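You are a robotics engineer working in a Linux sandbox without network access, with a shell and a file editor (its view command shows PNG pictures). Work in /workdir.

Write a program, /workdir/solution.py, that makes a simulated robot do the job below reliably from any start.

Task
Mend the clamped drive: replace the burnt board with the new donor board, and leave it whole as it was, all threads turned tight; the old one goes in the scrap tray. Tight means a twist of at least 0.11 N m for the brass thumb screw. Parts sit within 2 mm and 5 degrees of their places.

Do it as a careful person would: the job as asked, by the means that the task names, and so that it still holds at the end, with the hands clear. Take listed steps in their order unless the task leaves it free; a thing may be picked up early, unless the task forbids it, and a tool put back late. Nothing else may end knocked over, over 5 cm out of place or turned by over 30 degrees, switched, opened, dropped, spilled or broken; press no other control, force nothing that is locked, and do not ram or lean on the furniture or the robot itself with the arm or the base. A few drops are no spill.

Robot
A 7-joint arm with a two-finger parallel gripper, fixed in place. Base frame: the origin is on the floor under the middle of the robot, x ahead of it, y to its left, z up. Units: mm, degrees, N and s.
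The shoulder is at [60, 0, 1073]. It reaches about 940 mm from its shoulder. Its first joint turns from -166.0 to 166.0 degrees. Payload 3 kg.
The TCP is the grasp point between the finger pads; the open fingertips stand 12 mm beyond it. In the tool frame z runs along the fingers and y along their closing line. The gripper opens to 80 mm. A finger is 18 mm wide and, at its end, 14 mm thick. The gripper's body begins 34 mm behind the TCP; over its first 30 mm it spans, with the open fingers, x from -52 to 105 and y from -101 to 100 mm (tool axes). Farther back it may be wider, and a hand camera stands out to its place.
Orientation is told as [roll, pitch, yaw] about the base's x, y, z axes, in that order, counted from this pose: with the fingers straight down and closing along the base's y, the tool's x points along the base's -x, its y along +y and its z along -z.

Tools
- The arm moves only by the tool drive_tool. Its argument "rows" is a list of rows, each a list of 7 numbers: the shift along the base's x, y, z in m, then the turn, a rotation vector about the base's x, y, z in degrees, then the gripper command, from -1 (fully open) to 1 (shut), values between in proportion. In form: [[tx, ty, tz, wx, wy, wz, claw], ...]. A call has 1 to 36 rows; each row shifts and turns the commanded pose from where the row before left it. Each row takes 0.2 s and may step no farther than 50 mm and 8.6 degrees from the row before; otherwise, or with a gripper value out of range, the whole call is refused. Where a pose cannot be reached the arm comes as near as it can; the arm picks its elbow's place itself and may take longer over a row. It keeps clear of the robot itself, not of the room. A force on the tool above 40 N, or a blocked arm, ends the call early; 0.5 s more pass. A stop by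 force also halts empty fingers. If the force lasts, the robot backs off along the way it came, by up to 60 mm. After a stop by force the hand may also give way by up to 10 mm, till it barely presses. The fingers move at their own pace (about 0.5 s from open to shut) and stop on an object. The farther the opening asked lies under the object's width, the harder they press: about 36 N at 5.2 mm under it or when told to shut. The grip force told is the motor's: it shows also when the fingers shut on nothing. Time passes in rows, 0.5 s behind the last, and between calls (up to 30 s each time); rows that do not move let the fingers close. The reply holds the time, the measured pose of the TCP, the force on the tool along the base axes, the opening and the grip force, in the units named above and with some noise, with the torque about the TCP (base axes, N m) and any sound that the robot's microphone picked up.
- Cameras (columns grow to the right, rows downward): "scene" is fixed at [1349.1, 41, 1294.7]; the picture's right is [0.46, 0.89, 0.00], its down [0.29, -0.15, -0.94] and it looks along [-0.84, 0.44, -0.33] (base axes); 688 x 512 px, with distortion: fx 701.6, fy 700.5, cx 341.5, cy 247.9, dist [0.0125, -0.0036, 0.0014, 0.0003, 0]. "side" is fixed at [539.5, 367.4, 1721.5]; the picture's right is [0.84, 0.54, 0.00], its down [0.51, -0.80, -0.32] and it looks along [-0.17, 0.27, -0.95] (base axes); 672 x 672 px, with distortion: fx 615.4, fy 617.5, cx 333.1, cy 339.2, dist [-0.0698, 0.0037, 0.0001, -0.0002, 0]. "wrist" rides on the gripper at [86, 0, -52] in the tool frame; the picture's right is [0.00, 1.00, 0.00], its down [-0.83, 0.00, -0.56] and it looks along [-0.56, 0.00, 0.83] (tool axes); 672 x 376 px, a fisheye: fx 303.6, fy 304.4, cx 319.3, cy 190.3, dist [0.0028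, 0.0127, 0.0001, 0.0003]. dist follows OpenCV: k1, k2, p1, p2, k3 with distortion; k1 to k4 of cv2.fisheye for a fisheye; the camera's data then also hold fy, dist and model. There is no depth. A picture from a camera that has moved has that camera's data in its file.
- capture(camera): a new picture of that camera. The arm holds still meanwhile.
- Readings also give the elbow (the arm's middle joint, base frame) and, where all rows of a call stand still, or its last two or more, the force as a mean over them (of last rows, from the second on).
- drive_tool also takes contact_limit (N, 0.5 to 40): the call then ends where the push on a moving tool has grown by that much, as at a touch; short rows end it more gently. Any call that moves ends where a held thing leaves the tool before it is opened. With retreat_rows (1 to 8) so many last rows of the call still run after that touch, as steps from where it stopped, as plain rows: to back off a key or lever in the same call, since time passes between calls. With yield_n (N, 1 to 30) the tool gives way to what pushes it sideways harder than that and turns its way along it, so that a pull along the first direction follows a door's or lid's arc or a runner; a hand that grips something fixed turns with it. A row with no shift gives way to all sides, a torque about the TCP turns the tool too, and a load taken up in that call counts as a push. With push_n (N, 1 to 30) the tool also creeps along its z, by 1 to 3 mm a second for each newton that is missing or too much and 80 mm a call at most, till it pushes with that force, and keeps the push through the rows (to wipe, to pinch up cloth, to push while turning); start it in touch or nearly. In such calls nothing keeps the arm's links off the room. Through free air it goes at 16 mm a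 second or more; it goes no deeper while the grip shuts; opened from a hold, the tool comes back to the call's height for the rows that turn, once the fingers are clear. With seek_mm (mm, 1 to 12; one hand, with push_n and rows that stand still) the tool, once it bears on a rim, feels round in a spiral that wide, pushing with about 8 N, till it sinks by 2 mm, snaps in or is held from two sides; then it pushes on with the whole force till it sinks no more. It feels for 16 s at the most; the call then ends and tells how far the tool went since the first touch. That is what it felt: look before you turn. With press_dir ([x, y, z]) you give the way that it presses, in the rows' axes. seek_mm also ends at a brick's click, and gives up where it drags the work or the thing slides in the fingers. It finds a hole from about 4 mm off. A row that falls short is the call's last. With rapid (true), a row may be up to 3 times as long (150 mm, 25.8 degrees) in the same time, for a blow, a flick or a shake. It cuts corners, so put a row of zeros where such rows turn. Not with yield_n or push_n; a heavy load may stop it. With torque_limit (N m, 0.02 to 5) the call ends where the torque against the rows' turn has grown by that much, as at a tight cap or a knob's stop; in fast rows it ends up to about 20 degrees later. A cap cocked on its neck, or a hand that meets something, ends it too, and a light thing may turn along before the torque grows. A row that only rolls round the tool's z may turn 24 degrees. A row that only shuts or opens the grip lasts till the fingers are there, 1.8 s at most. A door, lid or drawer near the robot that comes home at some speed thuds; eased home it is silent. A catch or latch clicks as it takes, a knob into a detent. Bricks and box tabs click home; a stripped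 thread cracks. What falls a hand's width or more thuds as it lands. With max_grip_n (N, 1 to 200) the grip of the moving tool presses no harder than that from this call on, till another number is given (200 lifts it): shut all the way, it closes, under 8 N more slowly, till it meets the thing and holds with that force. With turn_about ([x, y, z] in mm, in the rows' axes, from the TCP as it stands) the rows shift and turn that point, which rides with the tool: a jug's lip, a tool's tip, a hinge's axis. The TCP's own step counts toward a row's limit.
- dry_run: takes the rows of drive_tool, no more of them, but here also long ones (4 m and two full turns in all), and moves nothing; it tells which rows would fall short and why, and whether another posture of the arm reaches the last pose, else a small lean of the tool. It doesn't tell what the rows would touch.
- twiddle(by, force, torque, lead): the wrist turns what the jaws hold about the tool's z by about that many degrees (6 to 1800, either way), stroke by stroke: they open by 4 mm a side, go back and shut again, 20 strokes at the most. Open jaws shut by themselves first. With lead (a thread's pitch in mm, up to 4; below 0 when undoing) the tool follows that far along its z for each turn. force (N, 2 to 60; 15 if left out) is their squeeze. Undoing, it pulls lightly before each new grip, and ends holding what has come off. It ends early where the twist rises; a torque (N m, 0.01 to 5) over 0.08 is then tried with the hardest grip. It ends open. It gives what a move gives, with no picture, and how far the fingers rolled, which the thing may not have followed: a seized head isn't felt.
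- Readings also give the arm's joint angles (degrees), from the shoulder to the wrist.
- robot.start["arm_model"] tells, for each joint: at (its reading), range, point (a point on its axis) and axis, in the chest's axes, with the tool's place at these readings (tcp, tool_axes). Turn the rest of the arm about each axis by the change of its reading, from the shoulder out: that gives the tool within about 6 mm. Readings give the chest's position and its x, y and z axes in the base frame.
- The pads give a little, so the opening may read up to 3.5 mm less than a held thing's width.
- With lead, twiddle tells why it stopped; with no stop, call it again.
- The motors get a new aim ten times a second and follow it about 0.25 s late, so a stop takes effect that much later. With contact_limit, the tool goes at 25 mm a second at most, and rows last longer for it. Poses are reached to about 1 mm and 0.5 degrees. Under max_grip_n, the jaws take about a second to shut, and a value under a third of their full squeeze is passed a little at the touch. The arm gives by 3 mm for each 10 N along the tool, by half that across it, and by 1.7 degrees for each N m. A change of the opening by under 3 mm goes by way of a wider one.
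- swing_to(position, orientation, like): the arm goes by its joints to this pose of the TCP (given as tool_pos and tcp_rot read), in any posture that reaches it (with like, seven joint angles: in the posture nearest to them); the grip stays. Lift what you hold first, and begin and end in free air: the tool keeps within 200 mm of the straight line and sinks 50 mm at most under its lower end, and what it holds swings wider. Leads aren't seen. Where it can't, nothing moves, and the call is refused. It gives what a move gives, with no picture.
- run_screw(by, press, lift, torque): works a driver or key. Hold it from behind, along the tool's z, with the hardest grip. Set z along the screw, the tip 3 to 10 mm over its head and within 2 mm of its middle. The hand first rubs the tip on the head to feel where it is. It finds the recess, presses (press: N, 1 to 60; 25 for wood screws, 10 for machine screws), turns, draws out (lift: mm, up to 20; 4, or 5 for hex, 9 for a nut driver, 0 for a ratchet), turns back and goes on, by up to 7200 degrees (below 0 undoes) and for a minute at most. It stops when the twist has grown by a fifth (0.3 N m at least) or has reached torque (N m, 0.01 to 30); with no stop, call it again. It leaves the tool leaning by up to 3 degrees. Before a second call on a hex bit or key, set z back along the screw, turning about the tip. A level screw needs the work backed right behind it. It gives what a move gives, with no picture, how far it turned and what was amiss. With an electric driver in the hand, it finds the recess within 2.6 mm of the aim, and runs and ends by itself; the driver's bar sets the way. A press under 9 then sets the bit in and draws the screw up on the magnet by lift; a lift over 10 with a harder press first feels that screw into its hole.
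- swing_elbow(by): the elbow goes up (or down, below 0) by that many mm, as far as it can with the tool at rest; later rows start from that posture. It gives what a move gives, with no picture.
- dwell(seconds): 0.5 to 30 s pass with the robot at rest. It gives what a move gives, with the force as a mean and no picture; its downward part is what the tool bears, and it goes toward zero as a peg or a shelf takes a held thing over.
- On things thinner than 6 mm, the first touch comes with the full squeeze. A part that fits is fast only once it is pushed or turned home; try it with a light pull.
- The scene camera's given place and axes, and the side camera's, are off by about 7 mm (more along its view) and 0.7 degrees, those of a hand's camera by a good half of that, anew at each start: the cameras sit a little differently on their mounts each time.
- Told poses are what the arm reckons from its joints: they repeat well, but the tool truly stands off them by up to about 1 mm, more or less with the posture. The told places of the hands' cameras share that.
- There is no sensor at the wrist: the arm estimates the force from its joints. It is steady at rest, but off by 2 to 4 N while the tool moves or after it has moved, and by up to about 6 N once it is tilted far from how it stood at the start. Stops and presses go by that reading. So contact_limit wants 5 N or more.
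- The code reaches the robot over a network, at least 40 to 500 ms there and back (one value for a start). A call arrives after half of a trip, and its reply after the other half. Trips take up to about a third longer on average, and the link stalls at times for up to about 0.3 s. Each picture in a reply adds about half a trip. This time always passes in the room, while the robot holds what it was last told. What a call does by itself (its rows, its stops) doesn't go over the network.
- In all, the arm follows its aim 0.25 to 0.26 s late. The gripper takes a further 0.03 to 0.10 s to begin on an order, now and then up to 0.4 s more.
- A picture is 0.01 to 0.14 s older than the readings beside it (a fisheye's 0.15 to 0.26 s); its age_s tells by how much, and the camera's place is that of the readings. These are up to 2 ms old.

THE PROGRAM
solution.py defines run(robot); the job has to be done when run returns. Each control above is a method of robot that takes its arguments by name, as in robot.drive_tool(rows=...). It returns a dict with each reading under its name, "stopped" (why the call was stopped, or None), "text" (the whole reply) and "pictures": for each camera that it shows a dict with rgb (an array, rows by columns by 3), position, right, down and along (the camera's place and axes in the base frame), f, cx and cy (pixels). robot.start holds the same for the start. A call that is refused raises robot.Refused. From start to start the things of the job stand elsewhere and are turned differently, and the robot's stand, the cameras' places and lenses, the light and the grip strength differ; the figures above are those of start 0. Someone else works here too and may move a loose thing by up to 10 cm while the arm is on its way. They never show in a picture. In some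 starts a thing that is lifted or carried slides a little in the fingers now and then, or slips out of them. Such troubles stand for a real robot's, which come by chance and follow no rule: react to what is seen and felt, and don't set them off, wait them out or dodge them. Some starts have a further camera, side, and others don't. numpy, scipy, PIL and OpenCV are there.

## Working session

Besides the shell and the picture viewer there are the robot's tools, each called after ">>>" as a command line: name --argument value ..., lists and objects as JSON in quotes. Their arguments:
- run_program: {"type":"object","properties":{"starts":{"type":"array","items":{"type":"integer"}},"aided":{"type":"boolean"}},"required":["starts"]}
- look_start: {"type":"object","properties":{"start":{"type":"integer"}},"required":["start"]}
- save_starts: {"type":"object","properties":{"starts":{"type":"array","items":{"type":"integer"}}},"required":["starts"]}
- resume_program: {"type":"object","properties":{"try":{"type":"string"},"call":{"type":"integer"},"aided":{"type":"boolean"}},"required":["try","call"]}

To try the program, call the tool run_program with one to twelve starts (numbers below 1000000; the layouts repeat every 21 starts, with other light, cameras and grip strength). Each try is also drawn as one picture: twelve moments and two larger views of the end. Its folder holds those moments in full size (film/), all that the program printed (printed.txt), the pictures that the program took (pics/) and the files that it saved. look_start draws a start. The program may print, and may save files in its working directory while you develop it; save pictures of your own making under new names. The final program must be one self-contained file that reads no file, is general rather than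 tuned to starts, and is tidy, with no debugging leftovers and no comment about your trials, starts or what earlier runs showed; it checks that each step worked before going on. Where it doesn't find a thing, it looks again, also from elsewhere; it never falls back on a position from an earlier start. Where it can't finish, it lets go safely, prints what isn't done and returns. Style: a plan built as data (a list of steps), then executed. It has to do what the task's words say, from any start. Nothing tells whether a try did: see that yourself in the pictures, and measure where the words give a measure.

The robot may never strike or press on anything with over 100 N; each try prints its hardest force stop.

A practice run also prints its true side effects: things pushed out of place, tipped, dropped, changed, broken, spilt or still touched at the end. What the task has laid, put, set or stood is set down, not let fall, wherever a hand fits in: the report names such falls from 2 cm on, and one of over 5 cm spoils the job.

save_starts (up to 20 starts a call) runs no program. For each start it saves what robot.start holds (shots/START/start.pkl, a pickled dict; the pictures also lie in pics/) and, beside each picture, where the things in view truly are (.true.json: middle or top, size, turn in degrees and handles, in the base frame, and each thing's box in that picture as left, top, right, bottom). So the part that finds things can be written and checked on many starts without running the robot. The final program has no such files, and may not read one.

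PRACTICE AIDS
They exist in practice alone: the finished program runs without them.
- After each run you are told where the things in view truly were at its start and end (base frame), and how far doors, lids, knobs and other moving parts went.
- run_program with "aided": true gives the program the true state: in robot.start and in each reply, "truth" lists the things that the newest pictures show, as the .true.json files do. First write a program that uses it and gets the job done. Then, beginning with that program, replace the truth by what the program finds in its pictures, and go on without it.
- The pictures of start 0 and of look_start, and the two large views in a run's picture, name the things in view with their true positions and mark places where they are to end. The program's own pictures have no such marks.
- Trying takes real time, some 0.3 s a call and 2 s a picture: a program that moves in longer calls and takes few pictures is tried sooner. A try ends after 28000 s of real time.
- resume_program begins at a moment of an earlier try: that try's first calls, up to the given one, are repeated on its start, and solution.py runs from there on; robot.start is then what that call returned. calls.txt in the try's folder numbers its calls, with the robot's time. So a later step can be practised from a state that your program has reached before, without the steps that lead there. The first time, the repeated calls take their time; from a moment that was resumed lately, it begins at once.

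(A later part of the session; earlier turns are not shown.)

>>> run_program --starts '[1,2,3,4,5,9]' --aided true

```text
start 1: the program ran to its end; ended at 371 s after 91 calls; force stops 0; side effects: none; picture: runs/010_start1/film.png
truly, at the start (base frame, mm): donor board middle [258.0, 595.0, 770.0], turned -10.0 degrees; brass thumb screw middle [447.0, 633.0, 795.0], turned 0.0 degrees; burnt board middle [445.0, 635.0, 790.0], turned 0.0 degrees; scrap tray top [577.0, 540.0, 756.0], turned 0.0 degrees; screw rest middle [380.0, 490.0, 759.0], turned 0.0 degrees; scrap tray middle [577.0, 540.0, 763.0], turned 0.0 degrees; board rest middle [258.0, 595.0, 759.0], turned -10.0 degrees
truly, at the end (base frame, mm): donor board middle [445.0, 635.0, 790.0], turned 0.0 degrees; brass thumb screw middle [447.0, 633.0, 795.0], turned -43.0 degrees; burnt board middle [578.0, 540.0, 760.0], turned 0.0 degrees; scrap tray top [577.0, 540.0, 756.0], turned 0.0 degrees; screw rest middle [380.0, 490.0, 759.0], turned 0.0 degrees; scrap tray middle [577.0, 540.0, 763.0], turned 0.0 degrees; board rest middle [258.0, 595.0, 759.0], turned -10.0 degrees; yellow cloth middle [733.0, 565.0, 768.0], its own corners [[814.0, 545.0, 757.0], [755.0, 510.0, 751.0], [668.0, 481.0, 757.0], [737.0, 695.0, 751.0]], 35% lying open; leaflet middle [389.0, 963.0, 883.0], turned 6.0 degrees; ribbed case lid middle [55.0, 635.0, 758.0], turned 12.0 degrees
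61.0, 785.0]}
touch t 169.9 [444.8, 635.8, 794.8] [-0.3, -0.1, 90.0] F [-0.3, -0.9, 0.1] M [0.05, 0.07, 0.25] gap 61.7 0.0 stop stopped in row 9: the force on the tool changed by as much as was asked; the commanded pose now lies on the row's line, as far along as the tool got pics []
grip t 174.0 [445.2, 634.6, 796.3] [0.1, 0.0, 90.0] F [-1.0, 0.5, -0.4] M [-0.01, 0.14, 0.09] gap 49.2 23.6 stop None pics []
   HELD burnt board t 176.3 [-0.7  0.3  6.5] 270 0 gap 49.2 at [445.3, 634.3, 806.5] None
tray t 186.2 [577.4, 540.0, 768.4] [0.0, -0.2, 89.9] F [-1.3, 0.1, 1.2] M [0.06, 0.07, 0.21] gap 49.2 23.1 stop stopped in row 14: the force on the tool changed by as much as was asked; the commanded pose now lies on the row's line, as far along as the tool got pics []
grip t 200.7 [258.1, 595.6, 776.7] [0.1, -0.1, 79.9] F [0.1, 0.6, -0.2] M [-0.11, 0.03, 0.18] gap 49.2 22.5 stop None pics []
   HELD donor board t 202.8 [0.4 0.4 6.5] 270 0 gap 49.2 at [258.5, 595.3, 821.5] None
seat t 210.3 [445.1, 635.9, 797.1] [0.3, 0.1, 90.2] F [-0.3, 0.2, 0.4] M [0.01, 0.12, 0.13] gap 49.2 22.8 stop stopped in row 7: the force on the tool changed by as much as was asked; the commanded pose now lies on the row's line, as far along as the tool got pics []
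{'name': 'donor board', 'centre': [445.0, 635.0, 790.0], 'size': [50.0, 92.0, 9.0], 'yaw': 0.0, 'tilt': 0, 'foot_top_z': [786.0, 795.0]}
   HELD brass thumb screw t 225.3 [ 1.3 -0.5 13.7] 269 0 gap 16.7 at [379.5, 491.3, 831.7] None
tip t 231.8 [446.9, 634.1, 811.1] [-0.4, 0.1, 89.6] F [0.1, 0.1, 0.0] M [-0.01, 0.01, 0.19] gap 16.7 38.8 stop stopped in row 5: the force on the tool changed by as much as was asked; the commanded pose now lies on the row's line, as far along as the tool got pics []
{'name': 'brass thumb screw', 'centre': [447.0, 633.0, 797.0], 'size': [18.0, 18.0, 24.0], 'yaw': -1.0, 'tilt': 0, 'foot_top_z': [785.0, 809.0]}
   TEXT fingers rolled: 1040.0
do up t 291.4 [446.7, 633.1, 808.8] [-0.4, -0.3, -50.7] F [-0.7, -0.7, -0.8] M [0.18, -0.01, 0.18] gap 28.1 0.0 stop None pics []
39.0 [447.0, 633.0, 795.0]
   TEXT fingers rolled: 415.0
   TEXT stopped: the twist at the wrist rose to the torque asked for
do up t 343.8 [446.8, 632.7, 808.3] [0.0, 0.2, 110.4] F [-1.3, 0.5, -1.1] M [0.01, 0.17, 0.17] gap 27.7 0.1 stop the twist at the wrist rose to the torque asked for pics []
-29.0 [447.0, 633.0, 795.0]
  hard -36.0 38.7 0.27
  hard -39.0 38.8 0.37
  hard -40.0 39.0 0.4
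  hard -42.0 38.9 0.25
  hard -43.0 39.1 0.27

start 2: the program ran to its end; ended at 357 s after 91 calls; force stops 0; side effects: none; picture: runs/010_start2/film.png
truly, at the start (base frame, mm): donor board middle [286.0, 472.0, 770.0], turned 20.0 degrees; brass thumb screw middle [497.0, 583.0, 795.0], turned 0.0 degrees; burnt board middle [495.0, 585.0, 790.0], turned 0.0 degrees; scrap tray top [627.0, 490.0, 756.0], turned 0.0 degrees; blue corner bumper middle [-20.0, 450.0, 758.0], turned 95.0 degrees; blue corner bumper middle [30.0, 456.0, 758.0], turned 4.0 degrees; blue corner bumper middle [-70.0, 456.0, 758.0], turned -84.0 degrees; lower case half middle [-45.0, 570.0, 758.0], turned 0.0 degrees; ribbed case lid middle [105.0, 585.0, 758.0], turned 12.0 degrees; green bridge board middle [-192.0, 565.0, 770.0], turned 0.0 degrees; parts board middle [-193.0, 585.0, 761.0], turned 0.0 degrees; small bare drive middle [-193.0, 635.0, 770.0], turned 0.0 degrees; board rest middle [286.0, 472.0, 759.0], turned 20.0 degrees; head stack middle [-373.0, 475.0, 773.0], turned 0.0 degrees
truly, at the end (base frame, mm): donor board middle [495.0, 585.0, 790.0], turned 1.0 degrees; brass thumb screw middle [497.0, 583.0, 795.0], turned -42.0 degrees; burnt board middle [627.0, 488.0, 760.0], turned 0.0 degrees; scrap tray top [628.0, 490.0, 756.0], turned 0.0 degrees; screw rest middle [430.0, 440.0, 759.0], turned 0.0 degrees; scrap tray middle [628.0, 490.0, 763.0], turned 0.0 degrees; board rest middle [286.0, 472.0, 759.0], turned 20.0 degrees; leaflet middle [397.0, 892.0, 883.0], turned -3.0 degrees; yellow cloth middle [783.0, 514.0, 768.0], its own corners [[865.0, 495.0, 757.0], [806.0, 459.0, 751.0], [718.0, 431.0, 757.0], [787.0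, 645.0, 751.0]], 35% lying open; ribbed case lid middle [105.0, 585.0, 758.0], turned 12.0 degrees
0]}
touch t 168.0 [495.1, 584.8, 794.2] [0.1, 0.0, 90.0] F [-0.7, -0.6, 2.1] M [-0.01, -0.05, 0.03] gap 61.7 0.3 stop stopped in row 9: the force on the tool changed by as much as was asked; the commanded pose now lies on the row's line, as far along as the tool got pics []
grip t 172.2 [495.2, 585.8, 796.2] [0.0, 0.1, 90.0] F [-1.2, -0.1, -0.3] M [0.13, -0.32, -0.01] gap 49.1 22.2 stop None pics []
   HELD burnt board t 174.4 [1.5 0.6 5.5] 270 0 gap 49.1 at [494.6, 585.5, 806.5] None
tray t 183.6 [627.0, 489.1, 768.6] [0.0, 0.3, 90.1] F [-1.0, -1.0, 2.4] M [0.03, -0.32, -0.03] gap 49.1 22.1 stop stopped in row 14: the force on the tool changed by as much as was asked; the commanded pose now lies on the row's line, as far along as the tool got pics []
grip t 197.7 [286.6, 472.1, 776.3] [0.1, -0.2, 110.1] F [0.5, -0.8, 1.6] M [0.16, -0.07, 0.03] gap 49.1 22.7 stop None pics []
   HELD donor board t 199.7 [ 0.  -0.   6.4] 270 0 gap 49.1 at [286.0, 472.0, 821.4] None
seat t 206.7 [495.2, 585.3, 796.4] [0.2, -0.1, 90.2] F [0.6, -0.2, 1.8] M [0.0, 0.12, -0.19] gap 49.1 23.3 stop stopped in row 6: the force on the tool changed by as much as was asked; the commanded pose now lies on the row's line, as far along as the tool got pics []
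{'name': 'donor board', 'centre': [495.0, 585.0, 790.0], 'size': [50.0, 92.0, 9.0], 'yaw': 0.0, 'tilt': 0, 'foot_top_z': [786.0, 795.0]}
   HELD brass thumb screw t 220.7 [ 0.2  0.2 13.1] 268 0 gap 16.7 at [429.2, 440.2, 831.1] None
tip t 226.7 [497.5, 583.0, 810.9] [0.2, 0.0, 89.8] F [-0.9, -0.6, 2.2] M [-0.02, -0.17, -0.02] gap 16.7 39.2 stop stopped in row 5: the force on the tool changed by as much as was asked; the commanded pose now lies on the row's line, as far along as the tool got pics []
{'name': 'brass thumb screw', 'centre': [497.0, 583.0, 797.0], 'size': [18.0, 18.0, 24.0], 'yaw': -2.0, 'tilt': 0, 'foot_top_z': [785.0, 809.0]}
   TEXT fingers rolled: 1050.0
do up t 285.9 [497.4, 583.0, 808.9] [0.3, 0.4, -60.6] F [-0.1, 0.0, 1.1] M [-0.01, -0.1, -0.31] gap 28.1 0.1 stop None pics []
29.0 [497.0, 583.0, 795.0]
   TEXT fingers rolled: 416.0
   TEXT stopped: the twist at the wrist rose to the torque asked for
do up t 329.6 [497.5, 582.9, 807.9] [0.4, 0.1, 61.6] F [-0.9, -0.9, 0.2] M [0.14, -0.08, -0.21] gap 27.7 0.1 stop the twist at the wrist rose to the torque asked for pics []
-29.0 [497.0, 583.0, 795.0]
  hard -36.0 39.0 -0.01
  hard -37.0 39.1 0.17
  hard -39.0 38.8 -0.06
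  hard -41.0 39.3 0.14
  hard -42.0 39.0 0.09

start 3: the program ran to its end; ended at 339 s after 91 calls; force stops 0; side effects: none; picture: runs/010_start3/film.png
truly, at the start (base frame, mm): donor board middle [243.0, 624.0, 770.0], turned -15.0 degrees; brass thumb screw middle [447.0, 683.0, 795.0], turned 0.0 degrees; burnt board middle [445.0, 685.0, 790.0], turned 0.0 degrees; scrap tray top [577.0, 590.0, 756.0], turned 0.0 degrees; blue corner bumper middle [-70.0, 550.0, 758.0], turned 95.0 degrees; blue corner bumper middle [-20.0, 556.0, 758.0], turned 4.0 degrees; blue corner bumper middle [-120.0, 556.0, 758.0], turned -84.0 degrees; lower case half middle [-95.0, 670.0, 758.0], turned 0.0 degrees; ribbed case lid middle [55.0, 685.0, 758.0], turned 12.0 degrees; green bridge board middle [-242.0, 665.0, 770.0], turned 0.0 degrees; parts board middle [-243.0, 685.0, 761.0], turned 0.0 degrees; small bare drive middle [-243.0, 735.0, 770.0], turned 0.0 degrees; board rest middle [243.0, 624.0, 759.0], turned -15.0 degrees
truly, at the end (base frame, mm): donor board middle [445.0, 685.0, 790.0], turned 1.0 degrees; brass thumb screw middle [447.0, 683.0, 795.0], turned -42.0 degrees; burnt board middle [577.0, 590.0, 760.0], turned 0.0 degrees; scrap tray top [576.0, 590.0, 756.0], turned 0.0 degrees; scrap tray middle [576.0, 590.0, 763.0], turned 0.0 degrees; screw rest middle [381.0, 540.0, 759.0], turned 0.0 degrees; board rest middle [243.0, 624.0, 759.0], turned -15.0 degrees; leaflet middle [355.0, 995.0, 883.0], turned 0.0 degrees; yellow cloth middle [733.0, 614.0, 768.0], its own corners [[815.0, 595.0, 757.0], [756.0, 559.0, 751.0], [668.0, 531.0, 757.0], [737.0, 745.0, 751.0]], 35% lying open; ribbed case lid middle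 [55.0, 685.0, 758.0], turned 12.0 degrees
touch t 162.2 [445.0, 685.1, 793.2] [0.0, 0.0, 90.3] F [-0.6, -1.1, 2.0] M [0.19, -0.01, -0.02] gap 61.6 0.5 stop stopped in row 10: the force on the tool changed by as much as was asked; the commanded pose now lies on the row's line, as far along as the tool got pics []
grip t 166.0 [445.3, 685.2, 794.9] [0.0, 0.0, 89.8] F [-0.8, 1.6, 0.5] M [-0.21, -0.22, 0.15] gap 49.3 22.1 stop None pics []
   HELD burnt board t 167.8 [ 0.1 -0.   4.6] 270 0 gap 49.3 at [445.0, 685.1, 804.6] None
tray t 176.1 [576.8, 590.4, 766.9] [0.0, 0.0, 90.3] F [-2.2, 0.0, 2.9] M [-0.1, -0.4, 0.03] gap 49.3 21.9 stop stopped in row 14: the force on the tool changed by as much as was asked; the commanded pose now lies on the row's line, as far along as the tool got pics []
grip t 188.1 [242.5, 623.9, 775.9] [0.0, -0.1, 75.1] F [-0.6, 1.3, 0.5] M [-0.03, -0.24, -0.2] gap 49.3 21.2 stop None pics []
   HELD donor board t 189.7 [-0.2 -0.1  6.1] 270 0 gap 49.3 at [242.8, 624.8, 821.1] None
seat t 195.8 [444.9, 685.3, 795.7] [-0.1, 0.2, 90.1] F [-2.3, 0.7, 1.0] M [-0.03, -0.37, 0.15] gap 49.3 21.6 stop stopped in row 7: the force on the tool changed by as much as was asked; the commanded pose now lies on the row's line, as far along as the tool got pics []
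{'name': 'donor board', 'centre': [445.0, 685.0, 790.0], 'size': [50.0, 92.0, 9.0], 'yaw': 0.0, 'tilt': 0, 'foot_top_z': [786.0, 795.0]}
   HELD brass thumb screw t 208.2 [ 0.1 -0.9 13.1] 269 0 gap 16.8 at [380.1, 540.1, 831.1] None
tip t 213.2 [446.7, 683.4, 809.9] [0.0, -0.1, 90.0] F [-1.2, -0.7, 1.1] M [-0.13, -0.02, 0.06] gap 16.8 36.9 stop stopped in row 5: the force on the tool changed by as much as was asked; the commanded pose now lies on the row's line, as far along as the tool got pics []
{'name': 'brass thumb screw', 'centre': [447.0, 683.0, 797.0], 'size': [18.0, 18.0, 24.0], 'yaw': -1.0, 'tilt': 0, 'foot_top_z': [785.0, 809.0]}
   TEXT fingers rolled: 1210.0
do up t 282.0 [446.9, 682.8, 806.7] [-0.6, -0.2, -40.7] F [-3.1, -0.7, 1.4] M [0.05, -0.4, -0.06] gap 28.1 0.1 stop None pics []
-131.0 [447.0, 683.0, 795.0]
   TEXT fingers rolled: 271.0
   TEXT stopped: the twist at the wrist rose to the torque asked for
do up t 314.8 [447.2, 682.3, 806.0] [0.1, 0.5, 107.5] F [-1.9, 1.8, -1.3] M [-0.07, -0.35, 0.01] gap 28.1 0.1 stop the twist at the wrist rose to the torque asked for pics []
-22.0 [447.0, 683.0, 795.0]
  hard -35.0 37.4 0.09
  hard -36.0 37.1 0.04
  hard -38.0 36.9 0.12
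  hard -40.0 36.9 0.19
  hard -42.0 37.1 0.25

start 4: the program ran to its end; ended at 364 s after 91 calls; force stops 0; side effects: none; picture: runs/010_start4/film.png
truly, at the start (base frame, mm): donor board middle [198.0, 559.0, 770.0], turned 1.0 degrees; brass thumb screw middle [397.0, 583.0, 795.0], turned 0.0 degrees; burnt board middle [395.0, 585.0, 790.0], turned 0.0 degrees; scrap tray top [527.0, 490.0, 756.0], turned 0.0 degrees; screw rest middle [330.0, 440.0, 759.0], turned 0.0 degrees; scrap tray middle [527.0, 490.0, 763.0], turned 0.0 degrees
truly, at the end (base frame, mm): donor board middle [395.0, 585.0, 790.0], turned 0.0 degrees; brass thumb screw middle [397.0, 583.0, 795.0], turned 140.0 degrees; burnt board middle [525.0, 491.0, 760.0], turned 0.0 degrees; scrap tray top [525.0, 490.0, 756.0], turned 0.0 degrees; scrap tray middle [525.0, 490.0, 763.0], turned 0.0 degrees; screw rest middle [330.0, 440.0, 759.0], turned 0.0 degrees; board rest middle [198.0, 559.0, 759.0], turned 1.0 degrees; leaflet middle [365.0, 906.0, 883.0], turned 1.0 degrees; yellow cloth middle [683.0, 515.0, 768.0], its own corners [[764.0, 495.0, 757.0], [705.0, 460.0, 751.0], [618.0, 431.0, 757.0], [687.0, 645.0, 751.0]], 35% lying open; ribbed case lid middle [5.0, 585.0, 758.0], turned 12.0 degrees
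1.0, 785.0]}
touch t 159.8 [395.7, 585.0, 795.0] [0.1, 0.0, 90.1] F [-0.3, 0.1, 2.4] M [-0.08, 0.03, 0.21] gap 61.7 0.0 stop stopped in row 9: the force on the tool changed by as much as was asked; the commanded pose now lies on the row's line, as far along as the tool got pics []
grip t 163.9 [396.1, 585.1, 797.2] [0.0, 0.0, 90.0] F [1.8, -0.8, 0.4] M [0.06, -0.15, 0.15] gap 49.1 22.3 stop None pics []
   HELD burnt board t 166.3 [0.1 1.6 6.6] 270 0 gap 49.1 at [394.6, 585.1, 806.6] None
tray t 175.7 [527.1, 490.3, 768.8] [-0.1, 0.1, 90.0] F [-0.9, -2.8, 0.1] M [0.24, -0.05, 0.26] gap 49.1 22.3 stop stopped in row 14: the force on the tool changed by as much as was asked; the commanded pose now lies on the row's line, as far along as the tool got pics []
grip t 190.3 [198.6, 559.2, 775.6] [0.0, 0.2, 91.0] F [0.1, 0.0, -0.7] M [-0.09, 0.09, 0.12] gap 49.1 23.8 stop None pics []
   HELD donor board t 192.4 [1.  1.5 5.6] 271 0 gap 49.1 at [198.5, 559.0, 821.6] None
seat t 199.8 [396.7, 585.1, 795.8] [0.0, 0.2, 89.1] F [-2.1, -0.1, -1.2] M [-0.07, -0.24, 0.26] gap 49.1 23.9 stop stopped in row 7: the force on the tool changed by as much as was asked; the commanded pose now lies on the row's line, as far along as the tool got pics []
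{'name': 'donor board', 'centre': [395.0, 585.0, 790.0], 'size': [50.0, 92.0, 9.0], 'yaw': 0.0, 'tilt': 0, 'foot_top_z': [786.0, 795.0]}
   HELD brass thumb screw t 214.1 [ 0.8  1.1 12.4] 89 0 gap 16.6 at [330.1, 439.8, 831.4] None
tip t 220.3 [398.4, 583.4, 810.4] [0.0, 0.1, 90.3] F [-1.2, -1.0, -0.5] M [0.02, -0.18, 0.18] gap 16.6 47.9 stop stopped in row 5: the force on the tool changed by as much as was asked; the commanded pose now lies on the row's line, as far along as the tool got pics []
{'name': 'brass thumb screw', 'centre': [397.0, 583.0, 797.0], 'size': [18.0, 18.0, 24.0], 'yaw': 179.0, 'tilt': 0, 'foot_top_z': [785.0, 809.0]}
   TEXT fingers rolled: 1050.0
do up t 281.0 [398.4, 583.1, 808.6] [0.1, 0.7, -60.3] F [-1.1, -0.9, -1.0] M [0.13, -0.12, 0.08] gap 28.1 0.1 stop None pics []
-152.0 [397.0, 583.0, 795.0]
   TEXT fingers rolled: 580.0
   TEXT stopped: the twist at the wrist rose to the torque asked for
do up t 337.1 [398.5, 582.6, 808.4] [0.1, 0.0, 79.9] F [-0.9, -1.0, -2.4] M [0.16, -0.1, 0.1] gap 27.5 0.0 stop the twist at the wrist rose to the torque asked for pics []
154.0 [397.0, 583.0, 795.0]
  hard 147.0 48.4 0.08
  hard 145.0 47.9 0.17
  hard 143.0 47.9 0.24
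  hard 141.0 48.1 0.26
  hard 140.0 48.4 0.24

start 5: the program ran to its end; ended at 354 s after 91 calls; force stops 0; side effects: none; picture: runs/010_start5/film.png
truly, at the start (base frame, mm): donor board middle [248.0, 641.0, 770.0], turned 14.0 degrees; brass thumb screw middle [447.0, 683.0, 795.0], turned 0.0 degrees; burnt board middle [445.0, 685.0, 790.0], turned 0.0 degrees; scrap tray top [577.0, 590.0, 756.0], turned 0.0 degrees; screw rest middle [380.0, 540.0, 759.0], turned 0.0 degrees; board rest middle [248.0, 641.0, 759.0], turned 14.0 degrees; blue corner bumper middle [-20.0, 556.0, 758.0], turned 4.0 degrees; blue corner bumper middle [-70.0, 550.0, 758.0], turned 95.0 degrees; ribbed case lid middle [55.0, 685.0, 758.0], turned 12.0 degrees
truly, at the end (base frame, mm): donor board middle [445.0, 685.0, 790.0], turned 0.0 degrees; brass thumb screw middle [447.0, 683.0, 795.0], turned -45.0 degrees; burnt board middle [575.0, 590.0, 760.0], turned 0.0 degrees; scrap tray top [576.0, 590.0, 756.0], turned 0.0 degrees; scrap tray middle [576.0, 590.0, 763.0], turned 0.0 degrees; screw rest middle [380.0, 540.0, 759.0], turned 0.0 degrees; board rest middle [248.0, 641.0, 759.0], turned 14.0 degrees; leaflet middle [361.0, 1001.0, 883.0], turned 4.0 degrees; yellow cloth middle [733.0, 614.0, 768.0], its own corners [[815.0, 595.0, 757.0], [756.0, 559.0, 751.0], [668.0, 531.0, 757.0], [737.0, 745.0, 751.0]], 35% lying open; ribbed case lid middle [55.0, 685.0, 758.0], turned 12.0 degrees
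0, 785.0]}
touch t 166.2 [444.9, 684.7, 794.1] [0.3, -0.2, 90.0] F [1.2, 0.4, -0.5] M [-0.28, 0.29, -0.03] gap 61.7 0.2 stop stopped in row 9: the force on the tool changed by as much as was asked; the commanded pose now lies on the row's line, as far along as the tool got pics []
grip t 170.0 [445.2, 684.7, 796.0] [-0.1, 0.1, 90.4] F [1.2, 0.6, -1.9] M [-0.29, 0.24, -0.11] gap 49.1 22.5 stop None pics []
   HELD burnt board t 172.0 [0.2 0.2 6. ] 270 0 gap 49.1 at [445.2, 685.2, 806.0] None
tray t 181.0 [576.1, 590.0, 768.2] [0.0, -0.2, 90.2] F [-1.2, 0.4, -0.8] M [-0.12, 0.16, -0.02] gap 49.1 23.0 stop stopped in row 15: the force on the tool changed by as much as was asked; the commanded pose now lies on the row's line, as far along as the tool got pics []
grip t 194.6 [248.4, 640.7, 775.8] [-0.2, 0.0, 103.8] F [0.0, 0.2, -1.0] M [-0.02, 0.24, 0.05] gap 49.1 23.1 stop None pics []
   HELD donor board t 196.4 [-1.6  0.5  5. ] 270 0 gap 49.1 at [247.8, 640.6, 821.0] None
seat t 203.2 [445.3, 684.0, 795.6] [-0.3, 0.1, 90.4] F [-1.0, -0.7, -0.4] M [0.2, 0.07, 0.06] gap 49.1 23.2 stop stopped in row 7: the force on the tool changed by as much as was asked; the commanded pose now lies on the row's line, as far along as the tool got pics []
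{'name': 'donor board', 'centre': [445.0, 685.0, 790.0], 'size': [50.0, 92.0, 9.0], 'yaw': 0.0, 'tilt': 0, 'foot_top_z': [786.0, 795.0]}
   HELD brass thumb screw t 216.5 [-0.2 -0.2 13.6] 269 0 gap 16.8 at [379.8, 539.8, 831.6] None
tip t 222.2 [447.3, 683.0, 811.6] [0.4, 0.0, 89.9] F [0.9, -0.3, -0.1] M [0.28, 0.27, 0.15] gap 16.8 43.1 stop stopped in row 6: the force on the tool changed by as much as was asked; the commanded pose now lies on the row's line, as far along as the tool got pics []
{'name': 'brass thumb screw', 'centre': [447.0, 683.0, 797.0], 'size': [18.0, 18.0, 24.0], 'yaw': -2.0, 'tilt': 0, 'foot_top_z': [785.0, 809.0]}
   TEXT fingers rolled: 1030.0
do up t 283.4 [447.1, 682.7, 810.6] [0.3, 0.3, -40.0] F [0.3, -1.3, -1.0] M [0.17, 0.22, 0.02] gap 27.3 0.1 stop None pics []
51.0 [447.0, 683.0, 795.0]
   TEXT fingers rolled: 442.0
   TEXT stopped: the twist at the wrist rose to the torque asked for
do up t 327.6 [447.2, 682.6, 810.3] [0.2, -0.8, 57.5] F [0.5, 0.5, -1.0] M [-0.1, 0.14, -0.14] gap 27.5 0.2 stop the twist at the wrist rose to the torque asked for pics []
-27.0 [447.0, 683.0, 795.0]
  hard -38.0 43.0 0.1
  hard -40.0 43.1 0.28
  hard -42.0 43.3 0.09
  hard -43.0 43.5 0.09
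  hard -45.0 43.0 0.05

start 9: the program ran to its end; ended at 359 s after 91 calls; force stops 0; side effects: none; picture: runs/010_start9/film.png
truly, at the start (base frame, mm): donor board middle [318.0, 504.0, 770.0], turned -13.0 degrees; brass thumb screw middle [497.0, 633.0, 795.0], turned 0.0 degrees; burnt board middle [495.0, 635.0, 790.0], turned 0.0 degrees; scrap tray top [627.0, 540.0, 756.0], turned 0.0 degrees; board rest middle [318.0, 504.0, 759.0], turned -13.0 degrees; ribbed case lid middle [105.0, 635.0, 758.0], turned 12.0 degrees; blue corner bumper middle [30.0, 506.0, 758.0], turned 4.0 degrees; screw rest middle [430.0, 490.0, 759.0], turned 0.0 degrees; blue corner bumper middle [-20.0, 500.0, 758.0], turned 95.0 degrees
truly, at the end (base frame, mm): donor board middle [495.0, 635.0, 790.0], turned 0.0 degrees; brass thumb screw middle [497.0, 633.0, 795.0], turned -180.0 degrees; burnt board middle [626.0, 541.0, 760.0], turned 0.0 degrees; scrap tray top [626.0, 540.0, 756.0], turned 0.0 degrees; scrap tray middle [626.0, 540.0, 763.0], turned 0.0 degrees; screw rest middle [431.0, 490.0, 759.0], turned 0.0 degrees; board rest middle [318.0, 504.0, 759.0], turned -13.0 degrees; yellow cloth middle [783.0, 565.0, 768.0], its own corners [[864.0, 545.0, 757.0], [805.0, 510.0, 751.0], [718.0, 481.0, 757.0], [787.0, 695.0, 751.0]], 35% lying open; leaflet middle [421.0, 968.0, 883.0], turned -4.0 degrees; ribbed case lid middle [105.0, 635.0, 758.0], turned 12.0 degrees
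85.0]}
touch t 165.8 [495.3, 635.6, 793.4] [0.1, 0.1, 90.0] F [-0.7, 1.3, 1.7] M [-0.14, 0.06, 0.24] gap 61.9 0.1 stop stopped in row 8: the force on the tool changed by as much as was asked; the commanded pose now lies on the row's line, as far along as the tool got pics []
grip t 169.9 [494.7, 634.5, 795.3] [0.1, 0.1, 90.0] F [0.0, 1.8, -0.4] M [-0.17, 0.09, 0.12] gap 49.3 23.4 stop None pics []
   HELD burnt board t 171.7 [-0.6 -0.1  5.2] 270 0 gap 49.3 at [494.9, 634.4, 805.2] None
tray t 180.0 [626.8, 540.5, 767.6] [-0.1, 0.0, 89.7] F [-0.5, 0.3, 0.9] M [-0.05, 0.1, 0.19] gap 49.3 23.6 stop stopped in row 14: the force on the tool changed by as much as was asked; the commanded pose now lies on the row's line, as far along as the tool got pics []
grip t 192.0 [316.9, 504.5, 776.9] [-0.2, 0.0, 76.8] F [0.1, -0.9, -0.6] M [0.11, 0.23, 0.18] gap 49.3 23.5 stop None pics []
   HELD donor board t 193.6 [ 0.2 -0.2  7.1] 270 0 gap 49.3 at [316.8, 504.3, 822.1] None
seat t 199.7 [494.8, 635.5, 796.7] [-0.3, 0.0, 90.1] F [-1.6, 2.2, 1.4] M [-0.22, 0.0, 0.23] gap 49.3 23.3 stop stopped in row 7: the force on the tool changed by as much as was asked; the commanded pose now lies on the row's line, as far along as the tool got pics []
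{'name': 'donor board', 'centre': [495.0, 635.0, 790.0], 'size': [50.0, 92.0, 9.0], 'yaw': 0.0, 'tilt': 0, 'foot_top_z': [786.0, 795.0]}
   HELD brass thumb screw t 211.8 [ 0.5 -0.5 13.1] 269 0 gap 16.6 at [430.5, 489.5, 831.1] None
tip t 217.1 [495.5, 633.9, 812.8] [0.2, -0.1, 90.1] F [-1.4, 0.5, 0.0] M [-0.09, -0.06, 0.18] gap 16.6 50.1 stop stopped in row 6: the force on the tool changed by as much as was asked; the commanded pose now lies on the row's line, as far along as the tool got pics []
{'name': 'brass thumb screw', 'centre': [496.0, 633.0, 799.0], 'size': [18.0, 18.0, 24.0], 'yaw': -1.0, 'tilt': 0, 'foot_top_z': [787.0, 811.0]}
   TEXT fingers rolled: 1040.0
do up t 277.1 [498.9, 633.7, 810.8] [-0.1, 0.8, -50.1] F [-0.4, 0.9, -0.3] M [-0.09, 0.25, 0.13] gap 28.1 0.1 stop None pics []
41.0 [497.0, 633.0, 796.0]
   TEXT fingers rolled: 621.0
   TEXT stopped: the twist at the wrist rose to the torque asked for
do up t 332.1 [496.0, 633.7, 809.8] [0.5, 0.0, 42.0] F [0.1, 0.0, -0.6] M [-0.03, -0.01, 0.2] gap 27.4 0.1 stop the twist at the wrist rose to the torque asked for pics []
-166.0 [497.0, 633.0, 795.0]
  hard -173.0 49.9 0.38
  hard -175.0 50.0 0.38
  hard -177.0 50.0 0.27
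  hard -178.0 49.8 0.18
  hard -180.0 50.0 0.38
```

```bash
cd /workdir; for r in runs/010*; do echo $r $(grep -c HELD $r/printed.txt) $(grep -c MOVED $r/printed.txt); grep -E "MOVED|undo|^parked" $r/printed.txt | cut -c1-90; done; cd dev; cat > quiet.py <<'E'
import builtins
_f=open('log.txt','w')
def print(*a,**k):
    builtins.print(*a,file=_f,**k); _f.flush()
E
cat quiet.py lib.py a1.py > ../solution.py
```

```text
runs/010_start1 4 0
undo t 86.5 [447.0, 633.2, 811.0] [0.3, 0.2, -89.9] F [-0.3, 0.0, -1.0] M [0.07, 0.02, 0.1
undo t 143.0 [446.9, 632.9, 817.6] [-0.1, 0.4, -90.0] F [-0.2, 0.8, -1.9] M [-0.06, -0.02,
parked t 159.3 [380.0, 490.3, 787.8] [-0.1, -0.1, 89.9] F [-1.7, 0.1, 1.0] M [0.05, -0.13,
runs/010_start2 4 0
undo t 86.3 [497.5, 583.6, 809.8] [-0.2, 0.5, -100.7] F [-0.7, -0.3, 0.7] M [-0.03, -0.04,
undo t 142.7 [497.3, 582.3, 816.7] [-0.2, 0.3, -90.6] F [-0.5, -1.2, 0.2] M [0.16, -0.01, 
parked t 158.0 [430.3, 440.5, 786.6] [0.0, 0.0, 90.0] F [-1.4, 0.1, 1.1] M [-0.04, -0.33, 
runs/010_start3 5 0
undo t 83.3 [446.7, 682.8, 811.5] [0.1, -0.7, -99.3] F [-0.6, -1.2, -0.9] M [0.03, -0.06, 
undo t 140.0 [447.2, 683.7, 819.2] [0.3, -0.4, -99.3] F [0.1, 0.9, 1.8] M [-0.23, -0.08, -
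parked t 153.2 [379.5, 539.5, 790.3] [-0.1, 0.0, 89.8] F [-1.6, 1.4, 1.9] M [-0.18, -0.04,
runs/010_start4 6 0
undo t 88.4 [398.3, 582.3, 809.9] [0.0, 0.0, -79.8] F [-0.5, -0.9, -1.3] M [0.1, -0.05, 0.
undo t 133.6 [398.1, 582.6, 816.0] [0.2, -0.1, -79.7] F [-1.6, -1.2, -1.0] M [0.02, -0.26,
parked t 149.5 [331.2, 439.1, 786.4] [-0.2, 0.0, 89.9] F [-0.2, -0.8, 0.2] M [0.05, -0.08,
runs/010_start5 4 0
undo t 85.1 [447.2, 682.6, 810.1] [0.0, 0.2, -99.8] F [-0.4, 1.0, -1.7] M [-0.06, 0.18, -0
undo t 142.1 [447.1, 683.1, 816.4] [-0.1, -0.1, -99.5] F [0.6, 1.3, -1.2] M [-0.28, 0.26, 
parked t 156.6 [379.2, 541.0, 787.2] [-0.2, 0.1, 89.9] F [0.5, -0.5, -0.8] M [-0.09, 0.26,
runs/010_start9 5 0
undo t 85.9 [496.6, 634.1, 810.1] [0.1, 0.6, -100.0] F [0.6, -1.0, -0.5] M [0.29, 0.2, 0.0
undo t 143.6 [497.0, 633.7, 816.3] [0.0, 0.1, -99.4] F [-2.5, 1.7, -1.5] M [-0.12, -0.18, 
parked t 157.0 [430.1, 490.1, 787.1] [0.2, -0.2, 89.9] F [-0.4, -0.3, -1.0] M [0.03, 0.07,
```

>>> run_program --starts '[6,7,8,10,11,12,13,14]' --aided true

```text
start 6: the program ran to its end; ended at 351 s after 91 calls; force stops 0; side effects: none; picture: runs/011_start6/film.png
truly, at the start (base frame, mm): donor board middle [243.0, 574.0, 770.0], turned -20.0 degrees; brass thumb screw middle [447.0, 633.0, 795.0], turned 0.0 degrees; burnt board middle [445.0, 635.0, 790.0], turned 0.0 degrees; scrap tray top [577.0, 540.0, 756.0], turned 0.0 degrees; blue corner bumper middle [-20.0, 506.0, 758.0], turned 4.0 degrees; board rest middle [243.0, 574.0, 759.0], turned -20.0 degrees; blue corner bumper middle [-70.0, 500.0, 758.0], turned 95.0 degrees; screw rest middle [380.0, 490.0, 759.0], turned 0.0 degrees; ribbed case lid middle [55.0, 635.0, 758.0], turned 12.0 degrees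; blue corner bumper middle [-120.0, 506.0, 758.0], turned -84.0 degrees
truly, at the end (base frame, mm): donor board middle [446.0, 635.0, 790.0], turned 0.0 degrees; brass thumb screw middle [447.0, 633.0, 795.0], turned -47.0 degrees; burnt board middle [577.0, 541.0, 760.0], turned 0.0 degrees; scrap tray top [577.0, 540.0, 756.0], turned 0.0 degrees; screw rest middle [379.0, 490.0, 759.0], turned 0.0 degrees; scrap tray middle [577.0, 540.0, 763.0], turned 0.0 degrees; board rest middle [243.0, 574.0, 759.0], turned -20.0 degrees; leaflet middle [370.0, 946.0, 883.0], turned 0.0 degrees; yellow cloth middle [733.0, 564.0, 768.0], its own corners [[815.0, 545.0, 757.0], [756.0, 509.0, 751.0], [668.0, 481.0, 757.0], [737.0, 695.0, 751.0]], 35% lying open; ribbed case lid middle [55.0, 635.0, 758.0], turned 12.0 degrees

start 7: the program ran to its end; ended at 263 s after 90 calls; force stops 0; side effects: none; picture: runs/011_start7/film.png
truly, at the start (base frame, mm): donor board middle [195.0, 606.0, 770.0], turned -15.0 degrees; brass thumb screw middle [397.0, 633.0, 795.0], turned 0.0 degrees; burnt board middle [395.0, 635.0, 790.0], turned 0.0 degrees; scrap tray top [527.0, 540.0, 756.0], turned 0.0 degrees; blue corner bumper middle [-120.0, 500.0, 758.0], turned 95.0 degrees; blue corner bumper middle [-170.0, 506.0, 758.0], turned -84.0 degrees; blue corner bumper middle [-70.0, 506.0, 758.0], turned 4.0 degrees; lower case half middle [-145.0, 620.0, 758.0], turned 0.0 degrees; ribbed case lid middle [5.0, 635.0, 758.0], turned 12.0 degrees; green bridge board middle [-292.0, 615.0, 770.0], turned 0.0 degrees; parts board middle [-293.0, 635.0, 761.0], turned 0.0 degrees; small bare drive middle [-293.0, 685.0, 770.0], turned 0.0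 degrees; board rest middle [195.0, 606.0, 759.0], turned -15.0 degrees; leaflet middle [-145.0, 934.0, 883.0], turned 0.0 degrees; head stack middle [-473.0, 525.0, 773.0], turned 0.0 degrees
truly, at the end (base frame, mm): donor board middle [331.0, 674.0, 787.0], turned -17.0 degrees; brass thumb screw middle [269.0, 801.0, 761.0], turned -56.0 degrees; burnt board middle [385.0, 626.0, 793.0], turned 4.0 degrees; scrap tray top [531.0, 541.0, 756.0], turned 0.0 degrees; screw rest middle [330.0, 490.0, 759.0], turned 0.0 degrees; scrap tray middle [531.0, 541.0, 763.0], turned 0.0 degrees; board rest middle [195.0, 606.0, 759.0], turned -15.0 degrees; yellow cloth middle [683.0, 565.0, 768.0], its own corners [[764.0, 545.0, 757.0], [705.0, 510.0, 751.0], [618.0, 481.0, 757.0], [687.0, 695.0, 751.0]], 35% lying open; leaflet middle [331.0, 966.0, 883.0], turned 2.0 degrees; ribbed case lid middle [5.0, 635.0, 758.0], turned 12.0 degrees

start 8: the program ran to its end; ended at 324 s after 91 calls; force stops 0; side effects: none; picture: runs/011_start8/film.png
truly, at the start (base frame, mm): donor board middle [206.0, 565.0, 770.0], turned 29.0 degrees; brass thumb screw middle [397.0, 633.0, 795.0], turned 0.0 degrees; burnt board middle [395.0, 635.0, 790.0], turned 0.0 degrees; scrap tray top [527.0, 540.0, 756.0], turned 0.0 degrees; blue corner bumper middle [-70.0, 506.0, 758.0], turned 4.0 degrees; blue corner bumper middle [-120.0, 500.0, 758.0], turned 95.0 degrees; blue corner bumper middle [-170.0, 506.0, 758.0], turned -84.0 degrees; ribbed case lid middle [5.0, 635.0, 758.0], turned 12.0 degrees; lower case half middle [-145.0, 620.0, 758.0], turned 0.0 degrees; board rest middle [206.0, 565.0, 759.0], turned 29.0 degrees; green bridge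 board middle [-292.0, 615.0, 770.0], turned 0.0 degrees; parts board middle [-293.0, 635.0, 761.0], turned 0.0 degrees
truly, at the end (base frame, mm): donor board middle [395.0, 635.0, 790.0], turned 0.0 degrees; brass thumb screw middle [397.0, 633.0, 795.0], turned 135.0 degrees; burnt board middle [528.0, 541.0, 760.0], turned 0.0 degrees; scrap tray top [528.0, 540.0, 756.0], turned 0.0 degrees; screw rest middle [330.0, 490.0, 759.0], turned 0.0 degrees; scrap tray middle [528.0, 540.0, 763.0], turned 0.0 degrees; board rest middle [206.0, 565.0, 759.0], turned 29.0 degrees; yellow cloth middle [683.0, 565.0, 768.0], its own corners [[764.0, 545.0, 757.0], [705.0, 510.0, 751.0], [618.0, 481.0, 757.0], [687.0, 695.0, 751.0]], 35% lying open; leaflet middle [313.0, 963.0, 883.0], turned 0.0 degrees; ribbed case lid middle [5.0, 635.0, 758.0], turned 12.0 degrees

start 10: the program ran to its end; ended at 371 s after 91 calls; force stops 0; side effects: none; picture: runs/011_start10/film.png
truly, at the start (base frame, mm): donor board middle [242.0, 519.0, 770.0], turned -9.0 degrees; brass thumb screw middle [447.0, 633.0, 795.0], turned 0.0 degrees; burnt board middle [445.0, 635.0, 790.0], turned 0.0 degrees; scrap tray top [577.0, 540.0, 756.0], turned 0.0 degrees; blue corner bumper middle [-20.0, 506.0, 758.0], turned 4.0 degrees; blue corner bumper middle [-70.0, 500.0, 758.0], turned 95.0 degrees; blue corner bumper middle [-120.0, 506.0, 758.0], turned -84.0 degrees; ribbed case lid middle [55.0, 635.0, 758.0], turned 12.0 degrees; lower case half middle [-95.0, 620.0, 758.0], turned 0.0 degrees; board rest middle [242.0, 519.0, 759.0], turned -9.0 degrees; green bridge board middle [-242.0, 615.0, 770.0], turned 0.0 degrees; parts board middle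 [-243.0, 635.0, 761.0], turned 0.0 degrees; small bare drive middle [-243.0, 685.0, 770.0], turned 0.0 degrees
truly, at the end (base frame, mm): donor board middle [446.0, 635.0, 790.0], turned 0.0 degrees; brass thumb screw middle [447.0, 633.0, 795.0], turned -47.0 degrees; burnt board middle [578.0, 540.0, 760.0], turned -1.0 degrees; scrap tray top [578.0, 540.0, 756.0], turned 0.0 degrees; scrap tray middle [578.0, 540.0, 763.0], turned 0.0 degrees; screw rest middle [380.0, 490.0, 759.0], turned 0.0 degrees; board rest middle [242.0, 519.0, 759.0], turned -9.0 degrees; leaflet middle [368.0, 933.0, 883.0], turned 3.0 degrees; yellow cloth middle [733.0, 564.0, 768.0], its own corners [[815.0, 545.0, 757.0], [756.0, 509.0, 751.0], [668.0, 481.0, 757.0], [737.0, 695.0, 751.0]], 35% lying open; ribbed case lid middle [55.0, 635.0, 758.0], turned 12.0 degrees

start 11: the program ran to its end; ended at 360 s after 91 calls; force stops 0; side effects: none; picture: runs/011_start11/film.png
truly, at the start (base frame, mm): donor board middle [224.0, 494.0, 770.0], turned -3.0 degrees; brass thumb screw middle [447.0, 633.0, 795.0], turned 0.0 degrees; burnt board middle [445.0, 635.0, 790.0], turned 0.0 degrees; scrap tray top [577.0, 540.0, 756.0], turned 0.0 degrees; blue corner bumper middle [-20.0, 506.0, 758.0], turned 4.0 degrees; blue corner bumper middle [-70.0, 500.0, 758.0], turned 95.0 degrees; board rest middle [224.0, 494.0, 759.0], turned -3.0 degrees; ribbed case lid middle [55.0, 635.0, 758.0], turned 12.0 degrees; blue corner bumper middle [-120.0, 506.0, 758.0], turned -84.0 degrees; lower case half middle [-95.0, 620.0, 758.0], turned 0.0 degrees; screw rest middle [380.0, 490.0, 759.0], turned 0.0 degrees; green bridge board middle [-242.0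, 615.0, 770.0], turned 0.0 degrees
truly, at the end (base frame, mm): donor board middle [445.0, 635.0, 790.0], turned 0.0 degrees; brass thumb screw middle [447.0, 633.0, 795.0], turned -42.0 degrees; burnt board middle [577.0, 540.0, 760.0], turned 0.0 degrees; scrap tray top [577.0, 540.0, 756.0], turned 0.0 degrees; screw rest middle [380.0, 490.0, 759.0], turned 0.0 degrees; scrap tray middle [577.0, 540.0, 763.0], turned 0.0 degrees; board rest middle [224.0, 494.0, 759.0], turned -3.0 degrees; leaflet middle [377.0, 949.0, 883.0], turned -5.0 degrees; yellow cloth middle [733.0, 565.0, 768.0], its own corners [[814.0, 545.0, 757.0], [755.0, 510.0, 751.0], [668.0, 481.0, 757.0], [737.0, 695.0, 751.0]], 35% lying open; ribbed case lid middle [55.0, 635.0, 758.0], turned 12.0 degrees

start 12: the program ran to its end; ended at 341 s after 91 calls; force stops 0; side effects: none; picture: runs/011_start12/film.png
truly, at the start (base frame, mm): donor board middle [170.0, 609.0, 770.0], turned 2.0 degrees; brass thumb screw middle [397.0, 683.0, 795.0], turned 0.0 degrees; burnt board middle [395.0, 685.0, 790.0], turned 0.0 degrees; scrap tray top [527.0, 590.0, 756.0], turned 0.0 degrees; screw rest middle [330.0, 540.0, 759.0], turned 0.0 degrees; scrap tray middle [527.0, 590.0, 763.0], turned 0.0 degrees; board rest middle [170.0, 609.0, 759.0], turned 2.0 degrees
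truly, at the end (base frame, mm): donor board middle [395.0, 685.0, 790.0], turned 0.0 degrees; brass thumb screw middle [397.0, 683.0, 795.0], turned -47.0 degrees; burnt board middle [527.0, 591.0, 760.0], turned 0.0 degrees; scrap tray top [528.0, 590.0, 756.0], turned 0.0 degrees; screw rest middle [330.0, 540.0, 759.0], turned 0.0 degrees; scrap tray middle [528.0, 590.0, 763.0], turned 0.0 degrees; board rest middle [170.0, 609.0, 759.0], turned 2.0 degrees; yellow cloth middle [683.0, 615.0, 768.0], its own corners [[764.0, 595.0, 757.0], [705.0, 560.0, 751.0], [618.0, 531.0, 757.0], [687.0, 745.0, 751.0]], 35% lying open; leaflet middle [322.0, 1018.0, 883.0], turned 5.0 degrees; ribbed case lid middle [5.0, 685.0, 758.0], turned 12.0 degrees

start 13: the program ran to its end; ended at 353 s after 91 calls; force stops 0; side effects: none; picture: runs/011_start13/film.png
truly, at the start (base frame, mm): donor board middle [212.0, 557.0, 770.0], turned 10.0 degrees; brass thumb screw middle [397.0, 683.0, 795.0], turned 0.0 degrees; burnt board middle [395.0, 685.0, 790.0], turned 0.0 degrees; scrap tray top [527.0, 590.0, 756.0], turned 0.0 degrees; blue corner bumper middle [-70.0, 556.0, 758.0], turned 4.0 degrees; blue corner bumper middle [-120.0, 550.0, 758.0], turned 95.0 degrees; blue corner bumper middle [-170.0, 556.0, 758.0], turned -84.0 degrees; board rest middle [212.0, 557.0, 759.0], turned 10.0 degrees; ribbed case lid middle [5.0, 685.0, 758.0], turned 12.0 degrees; lower case half middle [-145.0, 670.0, 758.0], turned 0.0 degrees; screw rest middle [330.0, 540.0, 759.0], turned 0.0 degrees
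truly, at the end (base frame, mm): donor board middle [395.0, 685.0, 790.0], turned 0.0 degrees; brass thumb screw middle [397.0, 683.0, 795.0], turned -173.0 degrees; burnt board middle [526.0, 589.0, 760.0], turned 0.0 degrees; scrap tray top [526.0, 590.0, 756.0], turned 0.0 degrees; scrap tray middle [526.0, 590.0, 763.0], turned 0.0 degrees; screw rest middle [330.0, 540.0, 759.0], turned 0.0 degrees; board rest middle [212.0, 557.0, 759.0], turned 10.0 degrees; yellow cloth middle [683.0, 615.0, 768.0], its own corners [[764.0, 595.0, 757.0], [705.0, 560.0, 751.0], [618.0, 531.0, 757.0], [687.0, 745.0, 751.0]], 35% lying open; leaflet middle [328.0, 1006.0, 883.0], turned 6.0 degrees; ribbed case lid middle [5.0, 685.0, 758.0], turned 12.0 degrees

start 14: the program ran to its end; ended at 342 s after 91 calls; force stops 0; side effects: none; picture: runs/011_start14/film.png
truly, at the start (base frame, mm): donor board middle [146.0, 691.0, 770.0], turned -2.0 degrees; brass thumb screw middle [347.0, 683.0, 795.0], turned 0.0 degrees; burnt board middle [345.0, 685.0, 790.0], turned 0.0 degrees; scrap tray top [477.0, 590.0, 756.0], turned 0.0 degrees; screw rest middle [280.0, 540.0, 759.0], turned 0.0 degrees; scrap tray middle [477.0, 590.0, 763.0], turned 0.0 degrees; board rest middle [146.0, 691.0, 759.0], turned -2.0 degrees
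truly, at the end (base frame, mm): donor board middle [345.0, 685.0, 790.0], turned 0.0 degrees; brass thumb screw middle [347.0, 683.0, 795.0], turned 131.0 degrees; burnt board middle [475.0, 591.0, 760.0], turned -3.0 degrees; scrap tray top [477.0, 590.0, 756.0], turned 0.0 degrees; screw rest middle [281.0, 540.0, 759.0], turned 0.0 degrees; scrap tray middle [477.0, 590.0, 763.0], turned 0.0 degrees; board rest middle [146.0, 691.0, 759.0], turned -2.0 degrees; leaflet middle [308.0, 979.0, 883.0], turned 0.0 degrees; yellow cloth middle [633.0, 614.0, 768.0], its own corners [[715.0, 595.0, 757.0], [656.0, 559.0, 751.0], [568.0, 531.0, 757.0], [637.0, 745.0, 751.0]], 35% lying open; ribbed case lid middle [-45.0, 685.0, 758.0], turned 12.0 degrees
```

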